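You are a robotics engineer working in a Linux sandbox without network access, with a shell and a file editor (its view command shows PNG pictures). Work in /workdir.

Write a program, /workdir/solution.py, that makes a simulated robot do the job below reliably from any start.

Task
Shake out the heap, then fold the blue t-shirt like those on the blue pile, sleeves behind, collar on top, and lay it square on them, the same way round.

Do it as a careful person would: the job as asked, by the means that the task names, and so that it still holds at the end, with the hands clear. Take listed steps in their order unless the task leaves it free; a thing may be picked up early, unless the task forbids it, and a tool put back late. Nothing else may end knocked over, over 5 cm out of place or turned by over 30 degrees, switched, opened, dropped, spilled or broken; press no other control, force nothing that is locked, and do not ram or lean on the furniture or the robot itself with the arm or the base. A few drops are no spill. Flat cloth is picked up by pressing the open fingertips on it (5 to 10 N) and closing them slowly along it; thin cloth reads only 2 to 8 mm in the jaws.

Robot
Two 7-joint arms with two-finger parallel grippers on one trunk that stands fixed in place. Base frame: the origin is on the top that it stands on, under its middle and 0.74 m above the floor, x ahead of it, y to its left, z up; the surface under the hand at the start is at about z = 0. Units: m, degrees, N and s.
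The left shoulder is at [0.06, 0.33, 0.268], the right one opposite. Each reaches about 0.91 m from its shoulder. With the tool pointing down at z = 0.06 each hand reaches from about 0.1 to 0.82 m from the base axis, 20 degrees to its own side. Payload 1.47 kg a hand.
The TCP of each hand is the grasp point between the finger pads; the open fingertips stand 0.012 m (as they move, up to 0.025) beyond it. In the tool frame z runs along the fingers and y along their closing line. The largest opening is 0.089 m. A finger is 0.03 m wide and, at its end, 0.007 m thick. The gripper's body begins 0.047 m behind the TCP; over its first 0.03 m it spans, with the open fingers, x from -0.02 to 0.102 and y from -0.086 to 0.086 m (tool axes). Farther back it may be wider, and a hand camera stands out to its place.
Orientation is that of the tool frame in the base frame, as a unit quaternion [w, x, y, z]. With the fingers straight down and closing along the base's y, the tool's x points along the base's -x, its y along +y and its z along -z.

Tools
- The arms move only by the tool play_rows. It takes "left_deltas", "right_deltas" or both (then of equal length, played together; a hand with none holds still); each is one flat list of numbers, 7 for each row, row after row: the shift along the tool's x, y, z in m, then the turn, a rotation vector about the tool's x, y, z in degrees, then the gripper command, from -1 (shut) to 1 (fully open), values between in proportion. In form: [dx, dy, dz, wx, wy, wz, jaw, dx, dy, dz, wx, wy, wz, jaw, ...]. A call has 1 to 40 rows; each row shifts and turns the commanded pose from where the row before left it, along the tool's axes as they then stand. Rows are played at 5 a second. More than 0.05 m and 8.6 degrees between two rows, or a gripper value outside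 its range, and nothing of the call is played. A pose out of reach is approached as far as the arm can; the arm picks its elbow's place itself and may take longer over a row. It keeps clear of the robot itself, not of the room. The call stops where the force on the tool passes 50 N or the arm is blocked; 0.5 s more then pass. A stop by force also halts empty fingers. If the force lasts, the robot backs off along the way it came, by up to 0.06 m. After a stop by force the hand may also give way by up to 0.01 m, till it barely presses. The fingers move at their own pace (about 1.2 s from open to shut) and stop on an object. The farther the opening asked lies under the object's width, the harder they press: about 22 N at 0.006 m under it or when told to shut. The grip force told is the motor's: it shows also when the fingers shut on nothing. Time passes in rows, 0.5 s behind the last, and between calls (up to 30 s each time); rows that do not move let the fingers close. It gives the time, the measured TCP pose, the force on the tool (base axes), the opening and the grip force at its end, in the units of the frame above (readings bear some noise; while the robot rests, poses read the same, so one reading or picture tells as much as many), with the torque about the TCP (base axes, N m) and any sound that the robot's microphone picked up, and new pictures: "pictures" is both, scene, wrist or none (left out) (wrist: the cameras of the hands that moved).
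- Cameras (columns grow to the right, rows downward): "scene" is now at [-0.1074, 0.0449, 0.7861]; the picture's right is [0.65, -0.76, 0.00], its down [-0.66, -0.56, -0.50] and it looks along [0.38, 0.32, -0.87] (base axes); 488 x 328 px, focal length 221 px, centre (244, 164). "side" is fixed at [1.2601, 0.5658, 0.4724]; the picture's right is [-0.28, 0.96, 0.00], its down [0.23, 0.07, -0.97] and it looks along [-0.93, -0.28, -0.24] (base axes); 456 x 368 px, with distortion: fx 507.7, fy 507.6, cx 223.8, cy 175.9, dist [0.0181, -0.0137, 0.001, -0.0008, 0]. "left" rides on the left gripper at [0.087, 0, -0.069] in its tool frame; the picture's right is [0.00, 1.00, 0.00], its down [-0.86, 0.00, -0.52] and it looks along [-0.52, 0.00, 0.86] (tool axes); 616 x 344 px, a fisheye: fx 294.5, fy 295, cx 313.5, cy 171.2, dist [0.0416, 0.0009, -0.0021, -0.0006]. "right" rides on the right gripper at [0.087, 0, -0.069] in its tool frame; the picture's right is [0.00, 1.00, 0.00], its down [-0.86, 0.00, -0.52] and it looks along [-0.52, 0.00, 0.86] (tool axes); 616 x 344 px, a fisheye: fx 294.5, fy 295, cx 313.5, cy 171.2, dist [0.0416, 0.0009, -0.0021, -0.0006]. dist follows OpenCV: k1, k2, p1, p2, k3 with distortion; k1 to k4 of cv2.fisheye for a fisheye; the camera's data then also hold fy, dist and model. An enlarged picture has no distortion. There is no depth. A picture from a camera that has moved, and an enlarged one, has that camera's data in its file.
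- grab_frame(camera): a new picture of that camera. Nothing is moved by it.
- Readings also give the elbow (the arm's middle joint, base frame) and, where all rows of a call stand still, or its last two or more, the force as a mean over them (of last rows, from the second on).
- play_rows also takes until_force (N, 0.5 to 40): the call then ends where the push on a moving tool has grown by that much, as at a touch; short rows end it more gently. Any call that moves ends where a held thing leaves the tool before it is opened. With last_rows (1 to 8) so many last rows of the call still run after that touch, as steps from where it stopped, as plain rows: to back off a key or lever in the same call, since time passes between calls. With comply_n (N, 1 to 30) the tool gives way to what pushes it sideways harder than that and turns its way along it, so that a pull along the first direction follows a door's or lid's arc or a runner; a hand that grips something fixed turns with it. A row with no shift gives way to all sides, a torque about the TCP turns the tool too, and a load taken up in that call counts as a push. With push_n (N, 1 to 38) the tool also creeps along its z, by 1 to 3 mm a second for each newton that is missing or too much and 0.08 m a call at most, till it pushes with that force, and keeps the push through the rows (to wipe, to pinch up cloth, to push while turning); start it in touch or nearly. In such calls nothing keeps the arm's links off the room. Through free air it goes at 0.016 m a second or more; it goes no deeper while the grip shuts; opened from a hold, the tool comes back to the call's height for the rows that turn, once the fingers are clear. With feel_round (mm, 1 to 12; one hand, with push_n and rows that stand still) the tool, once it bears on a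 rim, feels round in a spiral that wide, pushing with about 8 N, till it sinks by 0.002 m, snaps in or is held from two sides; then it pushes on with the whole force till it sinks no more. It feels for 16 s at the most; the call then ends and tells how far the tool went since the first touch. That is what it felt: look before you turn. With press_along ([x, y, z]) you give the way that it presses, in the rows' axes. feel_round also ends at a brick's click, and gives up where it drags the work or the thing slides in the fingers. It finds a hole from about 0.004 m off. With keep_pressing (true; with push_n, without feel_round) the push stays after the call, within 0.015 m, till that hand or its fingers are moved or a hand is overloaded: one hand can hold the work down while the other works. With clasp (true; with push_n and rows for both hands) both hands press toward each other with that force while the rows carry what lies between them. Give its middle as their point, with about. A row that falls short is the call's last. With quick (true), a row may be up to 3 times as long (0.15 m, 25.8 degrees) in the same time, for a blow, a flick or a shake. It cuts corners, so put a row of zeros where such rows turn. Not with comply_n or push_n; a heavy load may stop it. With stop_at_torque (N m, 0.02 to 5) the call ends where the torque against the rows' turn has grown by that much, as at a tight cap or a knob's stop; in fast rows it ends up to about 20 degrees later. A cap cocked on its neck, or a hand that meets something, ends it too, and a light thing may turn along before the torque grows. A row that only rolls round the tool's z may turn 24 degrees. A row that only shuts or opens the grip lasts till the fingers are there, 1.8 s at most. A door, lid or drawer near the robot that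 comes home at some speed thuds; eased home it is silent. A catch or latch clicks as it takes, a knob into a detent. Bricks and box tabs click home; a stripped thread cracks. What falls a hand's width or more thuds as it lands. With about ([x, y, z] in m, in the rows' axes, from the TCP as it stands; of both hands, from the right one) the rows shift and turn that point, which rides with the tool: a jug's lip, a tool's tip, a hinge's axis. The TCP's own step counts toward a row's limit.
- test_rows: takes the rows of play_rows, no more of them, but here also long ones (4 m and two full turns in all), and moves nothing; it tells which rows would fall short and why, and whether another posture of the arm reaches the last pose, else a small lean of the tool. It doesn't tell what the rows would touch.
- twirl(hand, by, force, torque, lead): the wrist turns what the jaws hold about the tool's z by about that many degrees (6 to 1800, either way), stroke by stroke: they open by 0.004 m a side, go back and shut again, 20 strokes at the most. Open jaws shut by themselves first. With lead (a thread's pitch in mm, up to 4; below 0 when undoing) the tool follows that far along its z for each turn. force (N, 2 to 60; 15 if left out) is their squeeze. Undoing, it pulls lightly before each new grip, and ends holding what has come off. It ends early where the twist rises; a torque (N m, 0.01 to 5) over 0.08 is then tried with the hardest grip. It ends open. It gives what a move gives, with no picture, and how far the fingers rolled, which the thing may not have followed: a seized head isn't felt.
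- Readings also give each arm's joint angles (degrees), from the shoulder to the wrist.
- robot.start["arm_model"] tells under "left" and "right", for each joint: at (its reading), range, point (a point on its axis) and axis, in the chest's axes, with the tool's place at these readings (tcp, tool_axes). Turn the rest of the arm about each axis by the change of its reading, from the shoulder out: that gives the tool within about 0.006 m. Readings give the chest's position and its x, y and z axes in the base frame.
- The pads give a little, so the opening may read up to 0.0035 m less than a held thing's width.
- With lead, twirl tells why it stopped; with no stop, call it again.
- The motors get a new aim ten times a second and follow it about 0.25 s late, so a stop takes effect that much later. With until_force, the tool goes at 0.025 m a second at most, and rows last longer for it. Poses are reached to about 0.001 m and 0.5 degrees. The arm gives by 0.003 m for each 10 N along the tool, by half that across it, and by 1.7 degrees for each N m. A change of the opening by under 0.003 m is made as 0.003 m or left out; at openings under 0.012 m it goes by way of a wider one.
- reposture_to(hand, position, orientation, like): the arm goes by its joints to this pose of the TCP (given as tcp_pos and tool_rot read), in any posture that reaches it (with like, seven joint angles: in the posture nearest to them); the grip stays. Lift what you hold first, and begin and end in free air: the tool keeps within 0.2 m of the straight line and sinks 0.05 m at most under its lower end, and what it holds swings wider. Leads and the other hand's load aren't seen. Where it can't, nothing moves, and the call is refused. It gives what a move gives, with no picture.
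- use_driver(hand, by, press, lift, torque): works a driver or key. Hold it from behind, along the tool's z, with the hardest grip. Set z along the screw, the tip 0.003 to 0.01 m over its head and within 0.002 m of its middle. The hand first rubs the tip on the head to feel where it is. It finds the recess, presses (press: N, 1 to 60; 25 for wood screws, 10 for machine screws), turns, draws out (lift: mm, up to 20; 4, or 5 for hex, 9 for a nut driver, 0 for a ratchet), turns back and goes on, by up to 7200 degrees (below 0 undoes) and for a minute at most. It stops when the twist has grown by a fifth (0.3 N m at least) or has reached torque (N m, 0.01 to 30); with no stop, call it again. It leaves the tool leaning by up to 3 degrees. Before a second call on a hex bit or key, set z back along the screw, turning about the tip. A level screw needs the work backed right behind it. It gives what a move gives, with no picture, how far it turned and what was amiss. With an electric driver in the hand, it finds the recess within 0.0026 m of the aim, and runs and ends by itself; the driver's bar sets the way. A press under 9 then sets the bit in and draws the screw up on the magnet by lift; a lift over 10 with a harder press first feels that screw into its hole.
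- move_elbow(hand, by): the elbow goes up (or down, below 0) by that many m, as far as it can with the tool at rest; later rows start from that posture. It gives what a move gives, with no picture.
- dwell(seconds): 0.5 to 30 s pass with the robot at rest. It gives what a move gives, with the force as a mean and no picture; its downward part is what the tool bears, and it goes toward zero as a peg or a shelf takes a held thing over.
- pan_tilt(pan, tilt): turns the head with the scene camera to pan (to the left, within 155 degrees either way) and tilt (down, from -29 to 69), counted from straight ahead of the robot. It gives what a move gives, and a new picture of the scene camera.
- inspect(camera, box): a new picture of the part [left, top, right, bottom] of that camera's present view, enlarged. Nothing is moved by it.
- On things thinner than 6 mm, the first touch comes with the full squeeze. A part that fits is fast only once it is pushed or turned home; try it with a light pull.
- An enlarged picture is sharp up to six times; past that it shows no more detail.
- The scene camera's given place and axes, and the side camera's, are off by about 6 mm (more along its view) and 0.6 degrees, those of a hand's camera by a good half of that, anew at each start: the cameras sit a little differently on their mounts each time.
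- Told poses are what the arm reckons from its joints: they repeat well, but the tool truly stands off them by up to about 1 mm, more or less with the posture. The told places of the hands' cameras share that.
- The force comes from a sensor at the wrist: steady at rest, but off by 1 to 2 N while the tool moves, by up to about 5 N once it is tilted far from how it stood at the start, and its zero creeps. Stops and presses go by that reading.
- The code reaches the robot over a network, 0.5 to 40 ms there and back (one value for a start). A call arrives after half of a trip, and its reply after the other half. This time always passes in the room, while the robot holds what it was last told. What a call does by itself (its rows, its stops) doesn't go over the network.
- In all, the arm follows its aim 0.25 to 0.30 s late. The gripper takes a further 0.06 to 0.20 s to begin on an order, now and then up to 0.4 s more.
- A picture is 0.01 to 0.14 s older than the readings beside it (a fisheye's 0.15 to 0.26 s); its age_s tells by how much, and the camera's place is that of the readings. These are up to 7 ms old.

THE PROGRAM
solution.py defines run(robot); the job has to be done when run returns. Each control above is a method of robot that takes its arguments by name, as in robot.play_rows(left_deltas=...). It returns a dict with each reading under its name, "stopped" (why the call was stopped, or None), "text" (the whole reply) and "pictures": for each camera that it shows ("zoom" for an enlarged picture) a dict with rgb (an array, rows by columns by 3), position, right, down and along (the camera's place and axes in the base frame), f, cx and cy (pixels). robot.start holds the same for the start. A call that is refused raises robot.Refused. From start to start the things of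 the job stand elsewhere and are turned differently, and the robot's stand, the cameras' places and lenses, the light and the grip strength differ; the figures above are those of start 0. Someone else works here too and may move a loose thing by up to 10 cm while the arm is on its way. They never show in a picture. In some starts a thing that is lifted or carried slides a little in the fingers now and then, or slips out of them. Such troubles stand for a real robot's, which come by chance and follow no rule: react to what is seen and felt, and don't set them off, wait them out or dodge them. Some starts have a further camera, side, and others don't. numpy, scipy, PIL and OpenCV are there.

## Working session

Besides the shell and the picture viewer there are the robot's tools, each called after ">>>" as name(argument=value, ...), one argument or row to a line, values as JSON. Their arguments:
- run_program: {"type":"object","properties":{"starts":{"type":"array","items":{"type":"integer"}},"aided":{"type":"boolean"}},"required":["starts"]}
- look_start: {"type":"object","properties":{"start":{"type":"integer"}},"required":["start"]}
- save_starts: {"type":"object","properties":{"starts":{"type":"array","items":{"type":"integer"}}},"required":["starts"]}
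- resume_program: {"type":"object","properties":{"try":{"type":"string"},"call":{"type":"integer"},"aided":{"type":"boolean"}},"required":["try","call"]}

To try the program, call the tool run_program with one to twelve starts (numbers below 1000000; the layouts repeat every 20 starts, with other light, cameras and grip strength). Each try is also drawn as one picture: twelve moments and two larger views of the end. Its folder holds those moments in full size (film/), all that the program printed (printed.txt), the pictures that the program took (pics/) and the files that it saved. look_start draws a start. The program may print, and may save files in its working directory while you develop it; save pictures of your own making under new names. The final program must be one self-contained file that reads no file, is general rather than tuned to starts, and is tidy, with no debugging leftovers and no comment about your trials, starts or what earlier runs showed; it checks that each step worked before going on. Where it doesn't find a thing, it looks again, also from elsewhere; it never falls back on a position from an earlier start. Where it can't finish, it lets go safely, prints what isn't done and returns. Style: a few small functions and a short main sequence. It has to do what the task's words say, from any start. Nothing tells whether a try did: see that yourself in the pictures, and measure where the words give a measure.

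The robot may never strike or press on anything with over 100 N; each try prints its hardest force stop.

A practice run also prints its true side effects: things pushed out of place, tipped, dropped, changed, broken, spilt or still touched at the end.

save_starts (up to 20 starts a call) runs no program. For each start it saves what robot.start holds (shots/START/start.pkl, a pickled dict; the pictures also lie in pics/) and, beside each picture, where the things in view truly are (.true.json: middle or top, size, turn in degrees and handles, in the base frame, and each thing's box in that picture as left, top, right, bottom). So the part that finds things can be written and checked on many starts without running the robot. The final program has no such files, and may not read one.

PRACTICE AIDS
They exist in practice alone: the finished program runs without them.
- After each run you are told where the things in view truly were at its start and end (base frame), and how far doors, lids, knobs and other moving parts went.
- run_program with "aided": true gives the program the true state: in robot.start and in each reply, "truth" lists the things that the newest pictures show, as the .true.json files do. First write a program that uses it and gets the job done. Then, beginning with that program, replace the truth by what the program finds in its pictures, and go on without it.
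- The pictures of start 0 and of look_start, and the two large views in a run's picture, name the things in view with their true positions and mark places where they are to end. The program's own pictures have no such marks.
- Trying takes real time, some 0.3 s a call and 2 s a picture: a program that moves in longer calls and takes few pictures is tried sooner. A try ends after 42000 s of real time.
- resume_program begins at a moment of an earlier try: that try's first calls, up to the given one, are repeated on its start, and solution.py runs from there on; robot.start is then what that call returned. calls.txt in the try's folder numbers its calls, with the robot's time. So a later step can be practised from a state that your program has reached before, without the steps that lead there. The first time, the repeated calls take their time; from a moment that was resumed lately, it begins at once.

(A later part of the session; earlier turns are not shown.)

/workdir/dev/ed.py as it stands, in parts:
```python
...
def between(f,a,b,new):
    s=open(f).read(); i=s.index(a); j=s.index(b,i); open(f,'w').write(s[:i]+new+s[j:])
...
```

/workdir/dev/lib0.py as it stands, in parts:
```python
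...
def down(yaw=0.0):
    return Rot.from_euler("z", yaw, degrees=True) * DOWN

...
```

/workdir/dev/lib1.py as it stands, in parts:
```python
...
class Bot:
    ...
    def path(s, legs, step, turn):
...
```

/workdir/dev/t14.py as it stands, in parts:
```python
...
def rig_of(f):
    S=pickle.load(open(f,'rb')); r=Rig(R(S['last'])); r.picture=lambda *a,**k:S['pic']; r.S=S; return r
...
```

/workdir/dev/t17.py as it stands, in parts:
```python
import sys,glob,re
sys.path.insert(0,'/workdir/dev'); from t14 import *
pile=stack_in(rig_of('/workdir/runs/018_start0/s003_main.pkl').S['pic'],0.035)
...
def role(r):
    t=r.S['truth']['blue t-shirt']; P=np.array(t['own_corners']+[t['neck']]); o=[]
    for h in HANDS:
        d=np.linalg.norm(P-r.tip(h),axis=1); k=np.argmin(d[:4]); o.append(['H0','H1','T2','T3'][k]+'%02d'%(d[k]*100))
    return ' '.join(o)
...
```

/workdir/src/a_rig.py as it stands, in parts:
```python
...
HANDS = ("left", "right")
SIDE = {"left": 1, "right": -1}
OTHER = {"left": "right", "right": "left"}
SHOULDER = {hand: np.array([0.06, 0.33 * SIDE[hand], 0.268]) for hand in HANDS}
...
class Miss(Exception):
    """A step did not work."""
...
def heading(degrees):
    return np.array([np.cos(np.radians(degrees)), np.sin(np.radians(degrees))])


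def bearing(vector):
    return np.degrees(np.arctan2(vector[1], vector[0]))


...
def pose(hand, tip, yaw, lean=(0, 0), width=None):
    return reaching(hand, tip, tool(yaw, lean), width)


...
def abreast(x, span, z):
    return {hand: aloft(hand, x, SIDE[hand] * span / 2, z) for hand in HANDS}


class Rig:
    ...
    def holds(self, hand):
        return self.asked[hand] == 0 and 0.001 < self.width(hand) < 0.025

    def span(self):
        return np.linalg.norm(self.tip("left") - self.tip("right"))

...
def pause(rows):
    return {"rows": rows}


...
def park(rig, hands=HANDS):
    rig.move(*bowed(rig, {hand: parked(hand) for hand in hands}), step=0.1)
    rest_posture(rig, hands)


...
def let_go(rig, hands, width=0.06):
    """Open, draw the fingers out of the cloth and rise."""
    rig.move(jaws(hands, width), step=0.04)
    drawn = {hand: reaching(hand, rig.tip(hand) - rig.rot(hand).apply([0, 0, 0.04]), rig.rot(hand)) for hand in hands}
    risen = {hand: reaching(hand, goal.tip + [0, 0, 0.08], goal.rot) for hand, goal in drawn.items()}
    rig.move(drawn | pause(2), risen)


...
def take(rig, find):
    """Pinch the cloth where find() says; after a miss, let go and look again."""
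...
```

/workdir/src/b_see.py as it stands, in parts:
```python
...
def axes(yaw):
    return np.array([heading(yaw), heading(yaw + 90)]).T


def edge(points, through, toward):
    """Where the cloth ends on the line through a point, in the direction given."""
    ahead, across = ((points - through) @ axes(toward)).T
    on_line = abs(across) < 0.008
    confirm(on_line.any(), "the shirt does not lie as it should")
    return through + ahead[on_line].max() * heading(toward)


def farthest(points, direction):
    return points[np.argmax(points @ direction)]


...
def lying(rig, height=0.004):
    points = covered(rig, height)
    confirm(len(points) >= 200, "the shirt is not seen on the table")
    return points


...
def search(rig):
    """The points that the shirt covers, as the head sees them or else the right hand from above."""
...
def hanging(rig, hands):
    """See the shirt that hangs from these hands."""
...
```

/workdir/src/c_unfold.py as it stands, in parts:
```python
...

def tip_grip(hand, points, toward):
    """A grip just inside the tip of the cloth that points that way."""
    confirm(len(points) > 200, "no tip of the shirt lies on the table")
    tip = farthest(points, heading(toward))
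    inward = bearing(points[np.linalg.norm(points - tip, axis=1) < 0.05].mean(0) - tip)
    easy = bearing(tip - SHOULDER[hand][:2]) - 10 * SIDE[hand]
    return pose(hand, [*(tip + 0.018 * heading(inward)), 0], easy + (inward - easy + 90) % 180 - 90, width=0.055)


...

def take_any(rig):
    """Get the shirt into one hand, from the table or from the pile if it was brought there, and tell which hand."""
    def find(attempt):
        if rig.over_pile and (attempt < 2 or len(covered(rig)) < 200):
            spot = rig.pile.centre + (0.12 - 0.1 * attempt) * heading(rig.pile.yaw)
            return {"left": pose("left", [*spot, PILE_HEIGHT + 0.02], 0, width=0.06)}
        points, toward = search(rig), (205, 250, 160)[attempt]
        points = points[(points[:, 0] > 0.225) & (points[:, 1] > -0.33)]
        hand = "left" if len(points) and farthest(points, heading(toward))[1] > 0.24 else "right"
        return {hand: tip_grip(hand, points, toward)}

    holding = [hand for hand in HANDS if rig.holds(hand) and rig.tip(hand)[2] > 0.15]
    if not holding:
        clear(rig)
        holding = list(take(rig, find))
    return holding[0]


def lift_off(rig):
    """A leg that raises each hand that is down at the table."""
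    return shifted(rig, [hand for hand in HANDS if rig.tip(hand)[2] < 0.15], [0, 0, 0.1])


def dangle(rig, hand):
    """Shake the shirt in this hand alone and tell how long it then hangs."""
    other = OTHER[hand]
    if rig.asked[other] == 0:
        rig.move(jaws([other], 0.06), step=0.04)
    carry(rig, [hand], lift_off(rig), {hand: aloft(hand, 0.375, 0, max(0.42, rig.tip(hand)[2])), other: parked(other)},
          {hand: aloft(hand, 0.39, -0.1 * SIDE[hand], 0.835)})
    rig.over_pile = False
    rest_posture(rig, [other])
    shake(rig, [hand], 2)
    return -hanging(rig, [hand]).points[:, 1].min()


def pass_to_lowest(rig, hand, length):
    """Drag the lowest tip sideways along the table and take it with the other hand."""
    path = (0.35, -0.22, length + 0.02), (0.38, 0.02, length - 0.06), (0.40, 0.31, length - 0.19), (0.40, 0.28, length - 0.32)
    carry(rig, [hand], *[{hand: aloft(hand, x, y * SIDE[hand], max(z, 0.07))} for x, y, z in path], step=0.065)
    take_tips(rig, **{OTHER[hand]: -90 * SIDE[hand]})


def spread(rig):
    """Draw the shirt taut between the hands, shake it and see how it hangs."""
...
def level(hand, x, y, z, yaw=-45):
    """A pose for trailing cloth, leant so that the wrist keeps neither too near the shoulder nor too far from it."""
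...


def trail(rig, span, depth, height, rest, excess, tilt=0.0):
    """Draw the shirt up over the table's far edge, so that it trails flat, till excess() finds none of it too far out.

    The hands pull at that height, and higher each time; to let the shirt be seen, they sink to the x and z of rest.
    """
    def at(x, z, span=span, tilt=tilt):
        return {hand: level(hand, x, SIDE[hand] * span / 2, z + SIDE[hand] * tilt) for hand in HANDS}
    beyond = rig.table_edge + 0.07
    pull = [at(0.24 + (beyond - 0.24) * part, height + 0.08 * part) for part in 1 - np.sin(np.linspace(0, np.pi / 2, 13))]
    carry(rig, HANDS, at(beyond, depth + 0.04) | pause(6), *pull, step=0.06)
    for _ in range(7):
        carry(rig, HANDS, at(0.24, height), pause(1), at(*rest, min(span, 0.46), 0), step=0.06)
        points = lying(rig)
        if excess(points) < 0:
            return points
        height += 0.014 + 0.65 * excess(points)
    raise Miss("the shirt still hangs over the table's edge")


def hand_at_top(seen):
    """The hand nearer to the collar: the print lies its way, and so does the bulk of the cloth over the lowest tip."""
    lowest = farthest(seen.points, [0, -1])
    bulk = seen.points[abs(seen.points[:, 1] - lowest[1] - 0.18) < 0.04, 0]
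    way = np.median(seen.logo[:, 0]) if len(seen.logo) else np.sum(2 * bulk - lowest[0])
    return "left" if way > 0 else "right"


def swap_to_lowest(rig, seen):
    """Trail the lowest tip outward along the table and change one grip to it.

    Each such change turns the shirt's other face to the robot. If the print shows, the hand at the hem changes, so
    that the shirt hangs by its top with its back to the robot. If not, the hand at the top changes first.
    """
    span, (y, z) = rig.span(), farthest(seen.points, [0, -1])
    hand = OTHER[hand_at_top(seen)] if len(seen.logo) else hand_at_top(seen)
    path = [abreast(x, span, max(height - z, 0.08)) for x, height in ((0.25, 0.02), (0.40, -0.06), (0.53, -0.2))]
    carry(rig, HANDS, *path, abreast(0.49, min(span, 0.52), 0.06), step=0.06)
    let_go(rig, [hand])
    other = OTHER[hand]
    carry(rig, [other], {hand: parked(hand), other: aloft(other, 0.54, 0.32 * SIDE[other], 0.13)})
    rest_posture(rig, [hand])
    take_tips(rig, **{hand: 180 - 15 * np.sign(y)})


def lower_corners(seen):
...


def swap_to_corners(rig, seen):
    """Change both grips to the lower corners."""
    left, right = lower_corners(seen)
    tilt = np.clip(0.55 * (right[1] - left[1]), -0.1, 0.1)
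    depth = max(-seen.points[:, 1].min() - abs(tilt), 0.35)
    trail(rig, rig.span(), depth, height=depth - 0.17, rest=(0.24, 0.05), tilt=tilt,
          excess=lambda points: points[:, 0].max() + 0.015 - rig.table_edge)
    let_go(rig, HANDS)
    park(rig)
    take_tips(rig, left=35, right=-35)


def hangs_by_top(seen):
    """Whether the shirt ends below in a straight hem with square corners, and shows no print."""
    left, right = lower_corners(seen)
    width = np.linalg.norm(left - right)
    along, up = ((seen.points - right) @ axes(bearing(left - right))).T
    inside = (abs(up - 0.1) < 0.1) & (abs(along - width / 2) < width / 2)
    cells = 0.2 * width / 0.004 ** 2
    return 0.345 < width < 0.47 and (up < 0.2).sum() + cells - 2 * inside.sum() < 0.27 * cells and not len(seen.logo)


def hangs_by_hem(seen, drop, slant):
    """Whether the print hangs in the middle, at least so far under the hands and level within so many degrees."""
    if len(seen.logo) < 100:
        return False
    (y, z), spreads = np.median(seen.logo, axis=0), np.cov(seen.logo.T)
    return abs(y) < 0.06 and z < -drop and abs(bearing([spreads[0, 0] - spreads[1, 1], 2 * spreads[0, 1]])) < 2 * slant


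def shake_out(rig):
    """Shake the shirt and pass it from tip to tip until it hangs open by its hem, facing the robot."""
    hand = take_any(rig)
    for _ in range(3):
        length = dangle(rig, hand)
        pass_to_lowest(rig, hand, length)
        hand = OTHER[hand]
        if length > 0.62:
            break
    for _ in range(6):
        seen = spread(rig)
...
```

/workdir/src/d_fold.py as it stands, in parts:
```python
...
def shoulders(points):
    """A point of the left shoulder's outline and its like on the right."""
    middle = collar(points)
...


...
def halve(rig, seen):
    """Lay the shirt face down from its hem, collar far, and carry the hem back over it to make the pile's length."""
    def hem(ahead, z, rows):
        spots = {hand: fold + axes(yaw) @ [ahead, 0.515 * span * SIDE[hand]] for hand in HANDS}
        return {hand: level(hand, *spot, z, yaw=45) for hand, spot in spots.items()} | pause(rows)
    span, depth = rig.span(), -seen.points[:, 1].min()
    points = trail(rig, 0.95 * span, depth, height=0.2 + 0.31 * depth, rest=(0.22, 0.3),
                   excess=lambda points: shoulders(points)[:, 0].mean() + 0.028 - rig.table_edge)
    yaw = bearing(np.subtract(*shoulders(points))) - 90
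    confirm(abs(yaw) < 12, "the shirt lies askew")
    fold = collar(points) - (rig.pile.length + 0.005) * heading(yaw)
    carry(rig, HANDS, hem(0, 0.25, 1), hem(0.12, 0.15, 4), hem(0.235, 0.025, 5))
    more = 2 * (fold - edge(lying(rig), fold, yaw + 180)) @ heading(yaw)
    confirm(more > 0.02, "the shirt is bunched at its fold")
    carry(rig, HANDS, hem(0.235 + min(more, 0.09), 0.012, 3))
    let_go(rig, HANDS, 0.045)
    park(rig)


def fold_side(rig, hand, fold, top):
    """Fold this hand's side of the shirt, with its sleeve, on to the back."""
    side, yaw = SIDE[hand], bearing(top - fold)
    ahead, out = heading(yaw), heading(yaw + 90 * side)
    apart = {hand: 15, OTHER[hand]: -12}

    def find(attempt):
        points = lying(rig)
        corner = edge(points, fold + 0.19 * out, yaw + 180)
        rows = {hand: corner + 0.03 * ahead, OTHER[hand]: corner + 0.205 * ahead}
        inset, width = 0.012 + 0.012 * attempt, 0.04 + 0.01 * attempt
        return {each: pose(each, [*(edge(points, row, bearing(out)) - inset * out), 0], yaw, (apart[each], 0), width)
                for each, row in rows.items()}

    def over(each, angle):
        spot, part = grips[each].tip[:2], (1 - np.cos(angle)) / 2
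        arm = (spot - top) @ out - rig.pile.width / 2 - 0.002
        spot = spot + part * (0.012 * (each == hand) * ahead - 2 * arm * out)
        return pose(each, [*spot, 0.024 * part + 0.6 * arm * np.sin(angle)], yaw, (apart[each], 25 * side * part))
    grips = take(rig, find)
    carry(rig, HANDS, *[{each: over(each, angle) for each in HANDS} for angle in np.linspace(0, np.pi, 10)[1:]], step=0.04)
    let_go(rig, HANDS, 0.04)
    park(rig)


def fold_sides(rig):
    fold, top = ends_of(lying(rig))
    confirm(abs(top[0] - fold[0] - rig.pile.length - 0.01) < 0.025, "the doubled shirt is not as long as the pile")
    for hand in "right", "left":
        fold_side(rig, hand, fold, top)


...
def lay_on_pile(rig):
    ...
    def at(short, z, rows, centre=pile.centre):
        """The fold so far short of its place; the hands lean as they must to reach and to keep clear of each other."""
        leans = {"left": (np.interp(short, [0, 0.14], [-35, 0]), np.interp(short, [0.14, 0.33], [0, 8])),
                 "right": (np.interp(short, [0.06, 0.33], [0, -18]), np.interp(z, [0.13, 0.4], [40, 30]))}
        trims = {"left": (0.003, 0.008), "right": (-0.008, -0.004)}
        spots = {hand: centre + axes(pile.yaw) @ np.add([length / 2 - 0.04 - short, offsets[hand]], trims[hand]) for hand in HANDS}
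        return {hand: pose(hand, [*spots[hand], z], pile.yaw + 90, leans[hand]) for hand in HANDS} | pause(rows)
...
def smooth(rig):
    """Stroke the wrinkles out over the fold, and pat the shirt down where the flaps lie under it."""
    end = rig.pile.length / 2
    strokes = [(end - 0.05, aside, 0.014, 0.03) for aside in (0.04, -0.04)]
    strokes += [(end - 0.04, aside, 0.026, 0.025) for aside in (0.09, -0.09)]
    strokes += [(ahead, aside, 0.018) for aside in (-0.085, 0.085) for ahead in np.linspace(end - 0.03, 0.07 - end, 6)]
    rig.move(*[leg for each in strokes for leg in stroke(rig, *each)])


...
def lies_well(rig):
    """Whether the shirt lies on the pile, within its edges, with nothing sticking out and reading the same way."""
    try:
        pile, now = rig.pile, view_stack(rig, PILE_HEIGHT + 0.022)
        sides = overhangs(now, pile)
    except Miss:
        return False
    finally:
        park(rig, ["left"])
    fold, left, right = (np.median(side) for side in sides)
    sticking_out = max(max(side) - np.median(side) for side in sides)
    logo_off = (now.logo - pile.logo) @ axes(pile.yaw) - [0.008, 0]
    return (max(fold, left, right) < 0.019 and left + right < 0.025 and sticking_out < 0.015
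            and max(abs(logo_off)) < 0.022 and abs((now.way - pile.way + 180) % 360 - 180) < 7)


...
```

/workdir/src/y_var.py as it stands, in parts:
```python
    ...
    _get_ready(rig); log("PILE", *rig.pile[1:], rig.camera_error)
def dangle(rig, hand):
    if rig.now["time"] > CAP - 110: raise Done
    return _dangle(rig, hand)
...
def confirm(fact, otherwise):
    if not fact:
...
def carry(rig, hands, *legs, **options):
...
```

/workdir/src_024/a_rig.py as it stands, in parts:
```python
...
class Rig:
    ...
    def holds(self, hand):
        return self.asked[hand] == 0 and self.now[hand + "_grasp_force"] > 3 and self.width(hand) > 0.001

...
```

```bash
cd /workdir && cp -r src src_025 && cat > /tmp/e.py <<'E'
import sys; sys.path.insert(0,'/workdir/dev'); from ed import *
sub(A,'0.001 < self.width(hand) < 0.025','self.width(hand) > 0.001')
between(C,'def tip_grip(','def take_any','''def tip_grip(hand, points, toward, yaw=None):
    """A grip just inside the tip of the cloth that points that way, turned near to yaw or else as is easy for the arm."""
    confirm(len(points) > 200, "no tip of the shirt lies on the table")
    tip = farthest(points, heading(toward))
    inward = bearing(points[np.linalg.norm(points - tip, axis=1) < 0.05].mean(0) - tip)
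    if yaw is None:
        yaw = bearing(tip - SHOULDER[hand][:2]) - 10 * SIDE[hand]
    return pose(hand, [*(tip + 0.018 * heading(inward)), 0], yaw + (inward - yaw + 90) % 180 - 90, width=0.055)


def take_tips(rig, towards, camera_outside=False):
    """Each hand that is named takes the tip that points its way."""
    def find(attempt):
        points = lying(rig)
        grips = {hand: tip_grip(hand, points, toward, toward if camera_outside else None) for hand, toward in towards.items()}
        left, right = (grips[hand].tip if hand in grips else rig.tip(hand) for hand in HANDS)
        confirm(np.linalg.norm(left - right) > 0.2, "the hands would come too near each other")
        return grips
    take(rig, find)


''')
sub(C,'take_tips(rig, **{OTHER[hand]: -90 * SIDE[hand]})','take_tips(rig, {OTHER[hand]: -90 * SIDE[hand]})')
sub(C,'take_tips(rig, **{hand: 180 - 15 * np.sign(y)})','take_tips(rig, {hand: 180 - 15 * np.sign(y)})')
between(C,'def trail(','def hand_at_top','''def trail(rig, span, depth, heights, rest, excess):
    """Draw the shirt up over the table's far edge, so that it trails flat, till excess() finds neither side too far out.

    The hands pull at these heights, and higher each time; to let the shirt be seen, they sink to the x and z of rest.
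    """
    def at(x, zs, span=span):
        return {hand: level(hand, x, SIDE[hand] * span / 2, z) for hand, z in zip(HANDS, np.broadcast_to(zs, 2))}
    beyond = rig.table_edge + 0.07
    pull = [at(0.24 + (beyond - 0.24) * part, heights + 0.08 * part) for part in 1 - np.sin(np.linspace(0, np.pi / 2, 13))]
    carry(rig, HANDS, at(beyond, depth + 0.04 + heights - np.mean(heights)) | pause(6), *pull, step=0.06)
    for _ in range(7):
        carry(rig, HANDS, at(0.24, heights), pause(1), at(*rest, min(span, 0.46)), step=0.06)
        points = lying(rig)
        if max(excess(points)) < 0:
            return points
        heights = heights + np.maximum(0.014 + 0.65 * excess(points), 0)
    raise Miss("the shirt still hangs over the table's edge")


''')
s=open(C).read(); open(C,'w').write(s[:s.index('def swap_to_corners')]+'''def swap_to_corners(rig, seen):
    """Change both grips to the lower corners: to those of the hem, or to the sleeves if the shirt hangs head down."""
    def excess(points):
        return np.array([points[SIDE[hand] * points[:, 1] > 0, 0].max(initial=0) for hand in HANDS]) + 0.015 - rig.table_edge
    left, right = lower_corners(seen)
    tilt = np.clip(0.55 * (right[1] - left[1]), -0.1, 0.1)
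    depth = max(depth_of(seen) - abs(tilt), 0.35)
    trail(rig, rig.span(), depth, depth - 0.17 + np.array([tilt, -tilt]), rest=(0.24, 0.05), excess=excess)
    let_go(rig, HANDS)
    park(rig)
    take_tips(rig, {hand: (70 if head_down(seen) else 35) * SIDE[hand] for hand in HANDS}, camera_outside=True)


def turn_round(rig, seen):
    """Turn the shirt's other face to the robot: lay it down after a quarter turn, change hands and turn on."""
    def turned(angle, y, z, yaws):
        return {hand: pose(hand, [*([0.385, y] + 0.175 * heading(angle + 90 * SIDE[hand])), z], yaw)
                for hand, yaw in zip(HANDS, yaws)}
    depth = min(depth_of(seen), 0.66)
    carry(rig, HANDS, abreast(0.4, 0.35, 0.72), turned(45, 0.08, 0.7, (0, 90)), turned(90, 0.17, depth, (45, 135)), pause(3),
          turned(90, 0.08, 0.16, (45, 135)), turned(90, -0.11, 0.02, (45, 135)) | pause(5), step=0.06)
    let_go(rig, HANDS)
    park(rig)
    take_tips(rig, {"left": -55, "right": -125}, camera_outside=True)
    carry(rig, HANDS, lift_off(rig), turned(-90, 0, 0.4, (-45, -80)), turned(-45, 0, 0.6, (-45, -15)), abreast(0.4, 0.35, 0.72))


def hem_below(seen):
    """Whether the shirt ends below in a straight edge with square corners, as wide as a hem."""
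    left, right = lower_corners(seen)
    width = np.linalg.norm(left - right)
    along, up = ((seen.points - right) @ axes(bearing(left - right))).T
    inside = (abs(up - 0.1) < 0.1) & (abs(along - width / 2) < width / 2)
    cells = 0.2 * width / 0.004 ** 2
    return 0.345 < width < 0.47 and (up < 0.2).sum() + cells - 2 * inside.sum() < 0.27 * cells


def head_down(seen):
    return len(seen.logo) >= 100 and np.median(seen.logo[:, 1]) < -0.36


def hangs_open(seen, span):
    """Whether the shirt hangs by the corners of its hem, with its print facing the robot, level and in the middle."""
    if not head_down(seen):
        return False
    (y, z), spreads = np.median(seen.logo, axis=0), np.cov(seen.logo.T)
    slant = bearing([spreads[0, 0] - spreads[1, 1], 2 * spreads[0, 1]]) / 2
    return span > 0.39 and abs(y) < 0.06 and z < -0.448 and abs(slant) < 9


def next_swap(seen, span, last):
    """The change of grips that brings the shirt nearer to hanging open."""
    if head_down(seen) or hem_below(seen) and not len(seen.logo):
        return swap_to_corners
    if hem_below(seen) or depth_of(seen) > 0.57 and span < 0.47:
        return swap_to_corners if last is turn_round else turn_round
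    return swap_to_lowest


def shake_out(rig):
    """Shake the shirt and pass it from tip to tip until it hangs open."""
    hand, swap = take_any(rig), None
    for _ in range(3):
        length = dangle(rig, hand)
        pass_to_lowest(rig, hand, length)
        hand = OTHER[hand]
        if length > 0.62:
            break
    for _ in range(9):
        seen = spread(rig)
        if hangs_open(seen, rig.span()):
            return seen
        confirm(rig.span() > 0.33, "the shirt is twisted")
        swap = next_swap(seen, rig.span(), swap)
        swap(rig, seen)
    raise Miss("the shirt does not hang open by its hem")
''')
sub(C,'def dangle(rig, hand):','''def depth_of(seen):
    return -seen.points[:, 1].min()


def dangle(rig, hand):''')
sub(C,'return -hanging(rig, [hand]).points[:, 1].min()','return depth_of(hanging(rig, [hand]))')
sub(D,'span, depth = rig.span(), -seen.points[:, 1].min()','span, depth = rig.span(), depth_of(seen)')
sub(D,'height=0.2 + 0.31 * depth, rest','0.2 + 0.31 * depth, rest')
sub(D,'shoulders(points)[:, 0].mean() + 0.028','shoulders(points)[:, 0] + 0.026')
sub(D,'(rig.pile.length + 0.005)','(rig.pile.length + 0.002)')
between(D,'def fold_side(','def fold_sides','''def fold_side(rig, hand, fold, top):
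    """Fold this hand's side of the shirt on to the back; it takes the sleeve, and the other hand takes the corner."""
    side, yaw, other = SIDE[hand], bearing(top - fold), OTHER[hand]
    ahead, out = heading(yaw), heading(yaw + 90 * side)
    apart, outward = {hand: -16, other: 8}, {hand: 25, other: 10}

    def find(attempt):
        points = lying(rig)
        corner = edge(points, fold + 0.19 * out, yaw + 180)
        rows = {hand: corner + 0.205 * ahead, other: corner + 0.03 * ahead}
        inset, width = 0.012 + 0.012 * attempt, 0.04 + 0.01 * attempt
        return {each: pose(each, [*(edge(points, row, bearing(out)) - inset * out), 0], yaw, (apart[each], 0), width)
                for each, row in rows.items()}

    def over(each, angle):
        spot, part = grips[each].tip[:2], (1 - np.cos(angle)) / 2
        arm = (spot - top) @ out - rig.pile.width / 2 + 0.001
        spot = spot + part * (0.012 * (each == other) * ahead - 2 * arm * out)
        return pose(each, [*spot, 0.024 * part + 0.6 * arm * np.sin(angle)], yaw, (apart[each], outward[each] * side * part))
    grips = take(rig, find)
    carry(rig, HANDS, *[{each: over(each, angle) for each in HANDS} for angle in np.linspace(0, np.pi, 10)[1:]], step=0.04)
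    let_go(rig, HANDS, 0.04)
    park(rig)


''')
sub(D,'rig.pile.length - 0.01) < 0.025','rig.pile.length - 0.008) < 0.025')
sub(D,'[length / 2 - 0.04 - short,','[length / 2 - 0.043 - short,')
sub(D,'''    strokes += [(ahead, aside, 0.018) for aside in (-0.085, 0.085) for ahead in np.linspace(end - 0.03, 0.07 - end, 6)]
''','''    for side in -1, 1:
        strokes += [(ahead, 0.095 * side, 0.012) for ahead in np.linspace(end - 0.008, 0.06 - end, 8)]
        strokes += [(ahead, 0.055 * side, 0.012) for ahead in np.linspace(0.1 - end, end - 0.015, 6)]
''')
sub(D,'max(fold, left, right) < 0.019 and left + right < 0.025','fold < 0.022 and max(left, right) < 0.019 and left + right < 0.025')
sub(D,'> 900:','> 1000:')
E
python /tmp/e.py && cat dev/t17.py | head -20; cat > dev/t36.py <<'E'
import sys,glob,collections; sys.path.insert(0,'/workdir/dev')
from t14 import *
import t17,re
R=collections.defaultdict(list)
def kind(r):
    k=lambda s:('H' if int(s[2:])<7 else 'h') if s[0]=='H' else 'S' if int(s[2:])<7 else 'C'
    a,b=r.split(); t=''.join(sorted(k(a)+k(b)))
    if t in('HH','SS'): t+={'H1':'f','H0':'b','T2':'b','T3':'f'}[a[:2]]
    if t=='HS': t+='d' if int(a[1])%2==int(b[1])%2 else 's'
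    return t
for f in sorted(glob.glob('/workdir/runs/02[2345]_*/s*spread.pkl')):
    r=rig_of(f); r.pile=t17.pile; r.table_edge=0.6; seen=hanging(r,HANDS); sp=r.span()
    d='DONE' if hangs_open(seen,sp) else 'twisted' if sp<=0.33 else next_swap(seen,sp,None).__name__.split('_')[-1]+('70' if head_down(seen) else '')
    R[kind(t17.role(r)),d].append('%s/%s(%.2f,%.2f,%d)'%(*re.search(r'start(\d+)/s0(\d+)',f).groups(),sp,depth_of(seen),len(seen.logo)>0))
for k in sorted(R): print(k,len(R[k]),' '.join(R[k][:7]).replace('0.','.') if len(R[k])<12 else '')
E
python dev/t36.py
```

```text
import sys,glob,re
sys.path.insert(0,'/workdir/dev'); from t14 import *
pile=stack_in(rig_of('/workdir/runs/018_start0/s003_main.pkl').S['pic'],0.035)
def sil(r):
    picture, grip = r.picture(), np.mean([r.tip(h) for h in HANDS], axis=0)
    wall = np.insert(WALL, 0, grip[0], axis=-1); rays = wall - picture["position"]
    behind = wall - rays * (wall[..., 2:] - 0.03) / np.minimum(rays[..., 2:], -1e-6)
    on_pile = (behind[..., :2] > pile.points.min(0) - 0.03).all(-1) & (behind[..., 0] < 0.6)
    colours = sample(picture, wall); blue=is_blue(colours)
    shirt = cloth(blue & ~on_pile, np.linalg.norm(WALL - grip[1:] + [0, 0.2], axis=-1) < 0.15)
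    return colours,blue,shirt,grip
def role(r):
    t=r.S['truth']['blue t-shirt']; P=np.array(t['own_corners']+[t['neck']]); o=[]
    for h in HANDS:
        d=np.linalg.norm(P-r.tip(h),axis=1); k=np.argmin(d[:4]); o.append(['H0','H1','T2','T3'][k]+'%02d'%(d[k]*100))
    return ' '.join(o)
if __name__=='__main__':
  for f in sorted(glob.glob('/workdir/runs/0[01][79]_*/*spread.pkl')+glob.glob('/workdir/runs/01[012]_*/*hemhold.pkl')):
    r=rig_of(f); colours,blue,shirt,grip=sil(r); P=WALL[shirt]-grip[1:]
    low=farthest(P,[0,-1]); c={h:farthest(P,[0.6*SIDE[h],-1]) for h in HANDS}; hem=c['left']-c['right']; w=np.linalg.norm(hem)
('CC', 'twisted') 1 205/15(.32,.60,0)
('CH', 'lowest') 24 
('CH', 'round') 1 205/18(.64,.40,1)
('CS', 'corners') 3 106/16(.40,.68,0) 106/22(.43,.60,0) 212/17(.46,.59,0)
('CS', 'lowest') 3 80/17(.35,.56,0) 13/11(.39,.54,1) 205/24(.42,.57,0)
('CS', 'round') 7 86/15(.39,.71,0) 87/11(.44,.55,1) 88/15(.39,.59,1) 11/14(.39,.56,1) 13/18(.36,.72,0) 205/20(.47,.60,0) 216/17(.34,.64,0)
('CS', 'twisted') 1 81/11(.30,.74,0)
('Ch', 'lowest') 3 87/09(.57,.36,0) 11/08(.68,.39,0) 11/12(.58,.46,0)
('HHb', 'lowest') 1 109/15(.36,.42,0)
('HHb', 'round') 6 87/18(.40,.68,0) 107/13(.34,.64,0) 203/19(.41,.68,0) 203/23(.35,.68,0) 211/21(.41,.66,0) 216/21(.43,.66,0)
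('HHb', 'twisted') 1 109/11(.27,.42,0)
('HHf', 'DONE') 30 
('HHf', 'corners70') 11 84/11(.41,.60,1) 88/11(.41,.57,1) 95/17(.36,.58,1) 97/11(.37,.64,1) 106/11(.40,.58,1) 106/19(.36,.66,1) 13/15(.39,.63,1)
('HSd', 'lowest') 39 
('HSs', 'corners') 1 219/12(.43,.46,0)
('HSs', 'lowest') 13 
('HSs', 'round') 12 
('SSb', 'corners') 30 
('SSf', 'corners') 2 203/14(.64,.49,0) 211/16(.65,.49,0)
('SSf', 'lowest') 1 91/17(.52,.48,0)
('SSf', 'round') 1 219/23(.45,.59,1)
('Sh', 'lowest') 4 91/13(.51,.25,0) 2/09(.61,.34,1) 3/09(.62,.36,0) 9/12(.64,.41,1)
('hh', 'round') 1 11/10(.42,.63,0)
```

```bash
cd /workdir && wc -l src/*.py && cat src/a_rig.py
```

```text
  265 src/a_rig.py
  202 src/b_see.py
  212 src/c_unfold.py
  220 src/d_fold.py
   13 src/e_end.py
   14 src/t_cal.py
    9 src/x_scan.py
   40 src/y_var.py
   56 src/z_dbg.py
 1031 total
"""Shake out the blue t-shirt, fold it like those on the blue pile and lay it on them.

The shirt is unfolded by taking its lowest tips again and again until it hangs by its hem.
It is laid face down with the hem folded up, its sides are folded in, and the packet is
lifted by its fold and turned face up on to the pile.
"""
from collections import namedtuple

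import cv2
import numpy as np
from scipy import ndimage
from scipy.optimize import least_squares
from scipy.spatial.transform import Rotation

HANDS = ("left", "right")
SIDE = {"left": 1, "right": -1}
OTHER = {"left": "right", "right": "left"}
SHOULDER = {hand: np.array([0.06, 0.33 * SIDE[hand], 0.268]) for hand in HANDS}
FINGER = 0.0245  # from the TCP to the fingertips
OPENING = 0.089
PILE_HEIGHT = 0.035


class Miss(Exception):
    """A step did not work."""


# ---------------------------------------------------------------- moving

# Where the fingertips go, how the tool stands, how wide the jaws are; None keeps a part as it is.
Pose = namedtuple("Pose", "tip rot width", defaults=(None, None, None))


def heading(degrees):
    return np.array([np.cos(np.radians(degrees)), np.sin(np.radians(degrees))])


def bearing(vector):
    return np.degrees(np.arctan2(vector[1], vector[0]))


def tool(yaw, lean=(0, 0)):
    """Fingers down with the camera toward yaw, then leant to point by so many degrees along x and y."""
    upright = Rotation.from_euler("ZX", [yaw, 180], degrees=True)
    return Rotation.from_rotvec([lean[1], -lean[0], 0], degrees=True) * upright


def overreach(hand, tip, rot):
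    """The vector by which this pose puts the wrist outside the arm's reach."""
    along = rot.apply([0, 0, 1])
    wrist = tip - 0.271 * along - SHOULDER[hand]
    span = np.hypot(wrist @ along, np.linalg.norm(np.cross(wrist, along)) - 0.076)
    return (span - np.clip(span, 0.165, 0.632)) * wrist / np.linalg.norm(wrist)


def reaching(hand, tip, rot, width=None):
    """The pose asked, leant to or from the shoulder as far as the arm needs to reach it."""
    tip, leans = np.array(tip, float), []
    hinge = np.append(heading(bearing(tip - SHOULDER[hand]) - 90), 0)
    for lean in sorted(range(-44, 81, 2), key=abs):
        leant = Rotation.from_rotvec(lean * hinge, degrees=True) * rot
        leans.append((np.linalg.norm(overreach(hand, tip, leant)), leant))
        if leans[-1][0] == 0:
            break
    return Pose(tip, min(leans, key=lambda each: each[0])[1], width)


def pose(hand, tip, yaw, lean=(0, 0), width=None):
    return reaching(hand, tip, tool(yaw, lean), width)


def aloft(hand, x, y, z):
    """A pose for carrying cloth: turned inward, and the more level the higher it is."""
    yaw = -45 * SIDE[hand]
    way = np.interp(x, [0.26, 0.38], [-75, -45]) * SIDE[hand]
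    return pose(hand, [x, y, z], yaw, np.interp(z, [0.3, 0.8], [0, 75]) * heading(way))


def abreast(x, span, z):
    return {hand: aloft(hand, x, SIDE[hand] * span / 2, z) for hand in HANDS}


class Rig:
    """The robot with its newest readings."""

    def __init__(self, robot):
        self.robot = robot
        self.now = dict(robot.start)
        self.asked = {hand: self.width(hand) if self.width(hand) > 0.025 else 0.0 for hand in HANDS}
        self.camera_error = np.zeros(6)
        self.table_box = self.table_edge = self.pile = None
        self.over_pile = False

    def call(self, name, **arguments):
        try:
            reply = getattr(self.robot, name)(**arguments)
        except self.robot.Refused as refusal:
            raise Miss(f"{name} was refused: {refusal}") from refusal
        self.now.update(reply)
        return reply

    def rot(self, hand):
        return Rotation.from_quat(np.roll(self.now[hand + "_tool_rot"], -1))

    def tip(self, hand):
        return self.now[hand + "_tcp_pos"] + self.rot(hand).apply([0, 0, FINGER])

    def width(self, hand):
        return self.now[hand + "_grip_width"]

    def holds(self, hand):
        return self.asked[hand] == 0 and self.width(hand) > 0.001

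    def span(self):
        return np.linalg.norm(self.tip("left") - self.tip("right"))

    def track(self, legs, step, turn):
        """The poses row by row. A leg maps hands to poses and may ask for more "rows"."""
        hands = [hand for hand in HANDS if any(hand in leg for leg in legs)]
        tracks = {hand: [Pose(self.tip(hand), self.rot(hand), self.asked[hand])] for hand in hands}
        for leg in legs:
            changes, rows = {}, leg.get("rows", 1)
            for hand in hands:
                start = tracks[hand][-1]
                goal = Pose(*(old if new is None else new for old, new in zip(start, leg.get(hand, start))))
                shift, spin = goal.tip - start.tip, (start.rot.inv() * goal.rot).as_rotvec(degrees=True)
                changes[hand] = (start, shift, spin, goal.width)
                rows = max(rows, int(np.ceil(max(np.linalg.norm(shift) / step, np.linalg.norm(spin) / turn))))
            for hand, (start, shift, spin, width) in changes.items():
                for part in np.arange(1, rows + 1) / rows:
                    tip, rot = start.tip + part * shift, start.rot * Rotation.from_rotvec(part * spin, degrees=True)
                    tracks[hand].append(Pose(tip - overreach(hand, tip, rot), rot, width))
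        return {hand: poses[1:] for hand, poses in tracks.items()}

    def deltas(self, hand, poses):
        tcp, rot, flat = np.array(self.now[hand + "_tcp_pos"]), self.rot(hand), []
        for goal in poses:
            goal_tcp = goal.tip - goal.rot.apply([0, 0, FINGER])
            flat += [*rot.inv().apply(goal_tcp - tcp), *(rot.inv() * goal.rot).as_rotvec(degrees=True),
                     min(2 * goal.width / OPENING - 1, 1)]
            tcp, rot = goal_tcp, goal.rot
        return [round(float(value), 6) for value in flat]

    def move(self, *legs, step=0.08, turn=18, **options):
        """Play the legs; any stop but a touch that was asked for is a miss."""
        if step > 0.045:
            options["quick"] = True
        tracks = self.track(legs, step, turn if step > 0.045 else 8)
        for first in range(0, len(next(iter(tracks.values()))), 40):
            part = {hand: poses[first:first + 40] for hand, poses in tracks.items()}
            reply = self.call("play_rows", **{hand + "_deltas": self.deltas(hand, poses) for hand, poses in part.items()}, **options)
            self.asked.update({hand: poses[-1].width for hand, poses in part.items()})
            if reply["stopped"]:
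                if "until_force" in options and "as much as was asked" in reply["stopped"]:
                    return
                raise Miss(reply["stopped"])
            if max(np.linalg.norm(poses[-1].tip - self.tip(hand)) for hand, poses in part.items()) > 0.04:
                raise Miss("an arm falls short of its way")

    def picture(self, camera="scene", box=None):
        reply = self.call("inspect", camera=camera, box=box) if box else self.call("grab_frame", camera=camera)
        picture = next(iter(reply["pictures"].values()))
        return corrected(picture, self.camera_error) if camera == "scene" else picture


def shifted(rig, hands, shift):
    return {hand: reaching(hand, rig.tip(hand) + shift, rig.rot(hand)) for hand in hands}


def jaws(hands, width):
    return {hand: Pose(width=width) for hand in hands}


def pause(rows):
    return {"rows": rows}


def bowed(rig, goals):
    """Two legs to the goals that bow round each hand's own shoulder."""
    halfway = {}
    for hand, goal in goals.items():
        ends = np.array([rig.tip(hand), goal.tip]) - SHOULDER[hand]
        middle = ends.mean(0)
        middle[:2] *= np.linalg.norm(ends[:, :2], axis=1).mean() / np.linalg.norm(middle[:2])
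        spin = (rig.rot(hand).inv() * goal.rot).as_rotvec()
        halfway[hand] = reaching(hand, SHOULDER[hand] + middle, rig.rot(hand) * Rotation.from_rotvec(spin / 2), goal.width)
    return halfway, goals


def parked(hand):
    return pose(hand, [0.41, 0.46 * SIDE[hand], 0.31], -20 * SIDE[hand])


def park(rig, hands=HANDS):
    rig.move(*bowed(rig, {hand: parked(hand) for hand in hands}), step=0.1)
    rest_posture(rig, hands)


def rest_posture(rig, hands=HANDS):
    """See to it that these hands are parked with their elbows up."""
    for hand in hands:
        goal = parked(hand)
        if np.linalg.norm(rig.tip(hand) - goal.tip) > 0.02 or abs(rig.now[hand + "_joint angles"][2]) > 25:
            rig.call("reposture_to", hand=hand, position=(goal.tip + [0, 0, FINGER]).tolist(),
                     orientation=np.roll(goal.rot.as_quat(), 1).tolist(), like=[-20, -19, 0, 120, 0, 80, -40])


def confirm(fact, otherwise):
    if not fact:
        raise Miss(otherwise)


def carry(rig, hands, *legs, **options):
    """Move, and make sure that these hands still hold the cloth."""
    rig.move(*legs, **options)
    confirm(all(rig.holds(hand) for hand in hands), "the shirt slipped out of the fingers")


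def shake(rig, hands, strokes):
    down, up = shifted(rig, hands, [0, 0, -0.12]), shifted(rig, hands, [0, 0, 0])
    carry(rig, hands, *[down, pause(1), up, pause(1)] * strokes, pause(2), step=0.14)


def pinch(rig, grips):
    """Press the open fingertips on the cloth at these poses and close them along it; feel for cloth that lies high."""
    def above(height):
        return {hand: grip._replace(tip=grip.tip + [0, 0, height + abs(grip.rot.as_matrix()[2, :2]) @ [0.013, 0.4 * grip.width]])
                for hand, grip in grips.items()}
    rig.move(*bowed(rig, above(0.10)), above(0.04) | pause(2), above(0.012), above(0) | pause(2), step=0.09)
    try:
        if any(grip.tip[2] > 0 for grip in grips.values()):
            rig.move(pause(3), jaws(grips, 0) | pause(2), step=0.04, push_n=8)
        else:
            rig.move(jaws(grips, 0), step=0.04)
    except Miss as stop:
        confirm("left the tool" in str(stop), str(stop))
        rig.move(jaws(grips, 0), step=0.04)
    return all(rig.holds(hand) for hand in grips)


def let_go(rig, hands, width=0.06):
    """Open, draw the fingers out of the cloth and rise."""
    rig.move(jaws(hands, width), step=0.04)
    drawn = {hand: reaching(hand, rig.tip(hand) - rig.rot(hand).apply([0, 0, 0.04]), rig.rot(hand)) for hand in hands}
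    risen = {hand: reaching(hand, goal.tip + [0, 0, 0.08], goal.rot) for hand, goal in drawn.items()}
    rig.move(drawn | pause(2), risen)


def clear(rig):
    """Open and park the hands, wherever they are; the one that reaches farther across goes first."""
    astray = [hand for hand in HANDS if np.linalg.norm(rig.tip(hand) - parked(hand).tip) > 0.02]
    if astray:
        let_go(rig, astray)
        rest_posture(rig, sorted(astray, key=lambda hand: SIDE[hand] * rig.tip(hand)[1]))


def take(rig, find):
    """Pinch the cloth where find() says; after a miss, let go and look again."""
    for attempt in range(3):
        grips = find(attempt)
        if pinch(rig, grips):
            return grips
        let_go(rig, grips)
        park(rig, grips)
    raise Miss("the fingers close on nothing")
```

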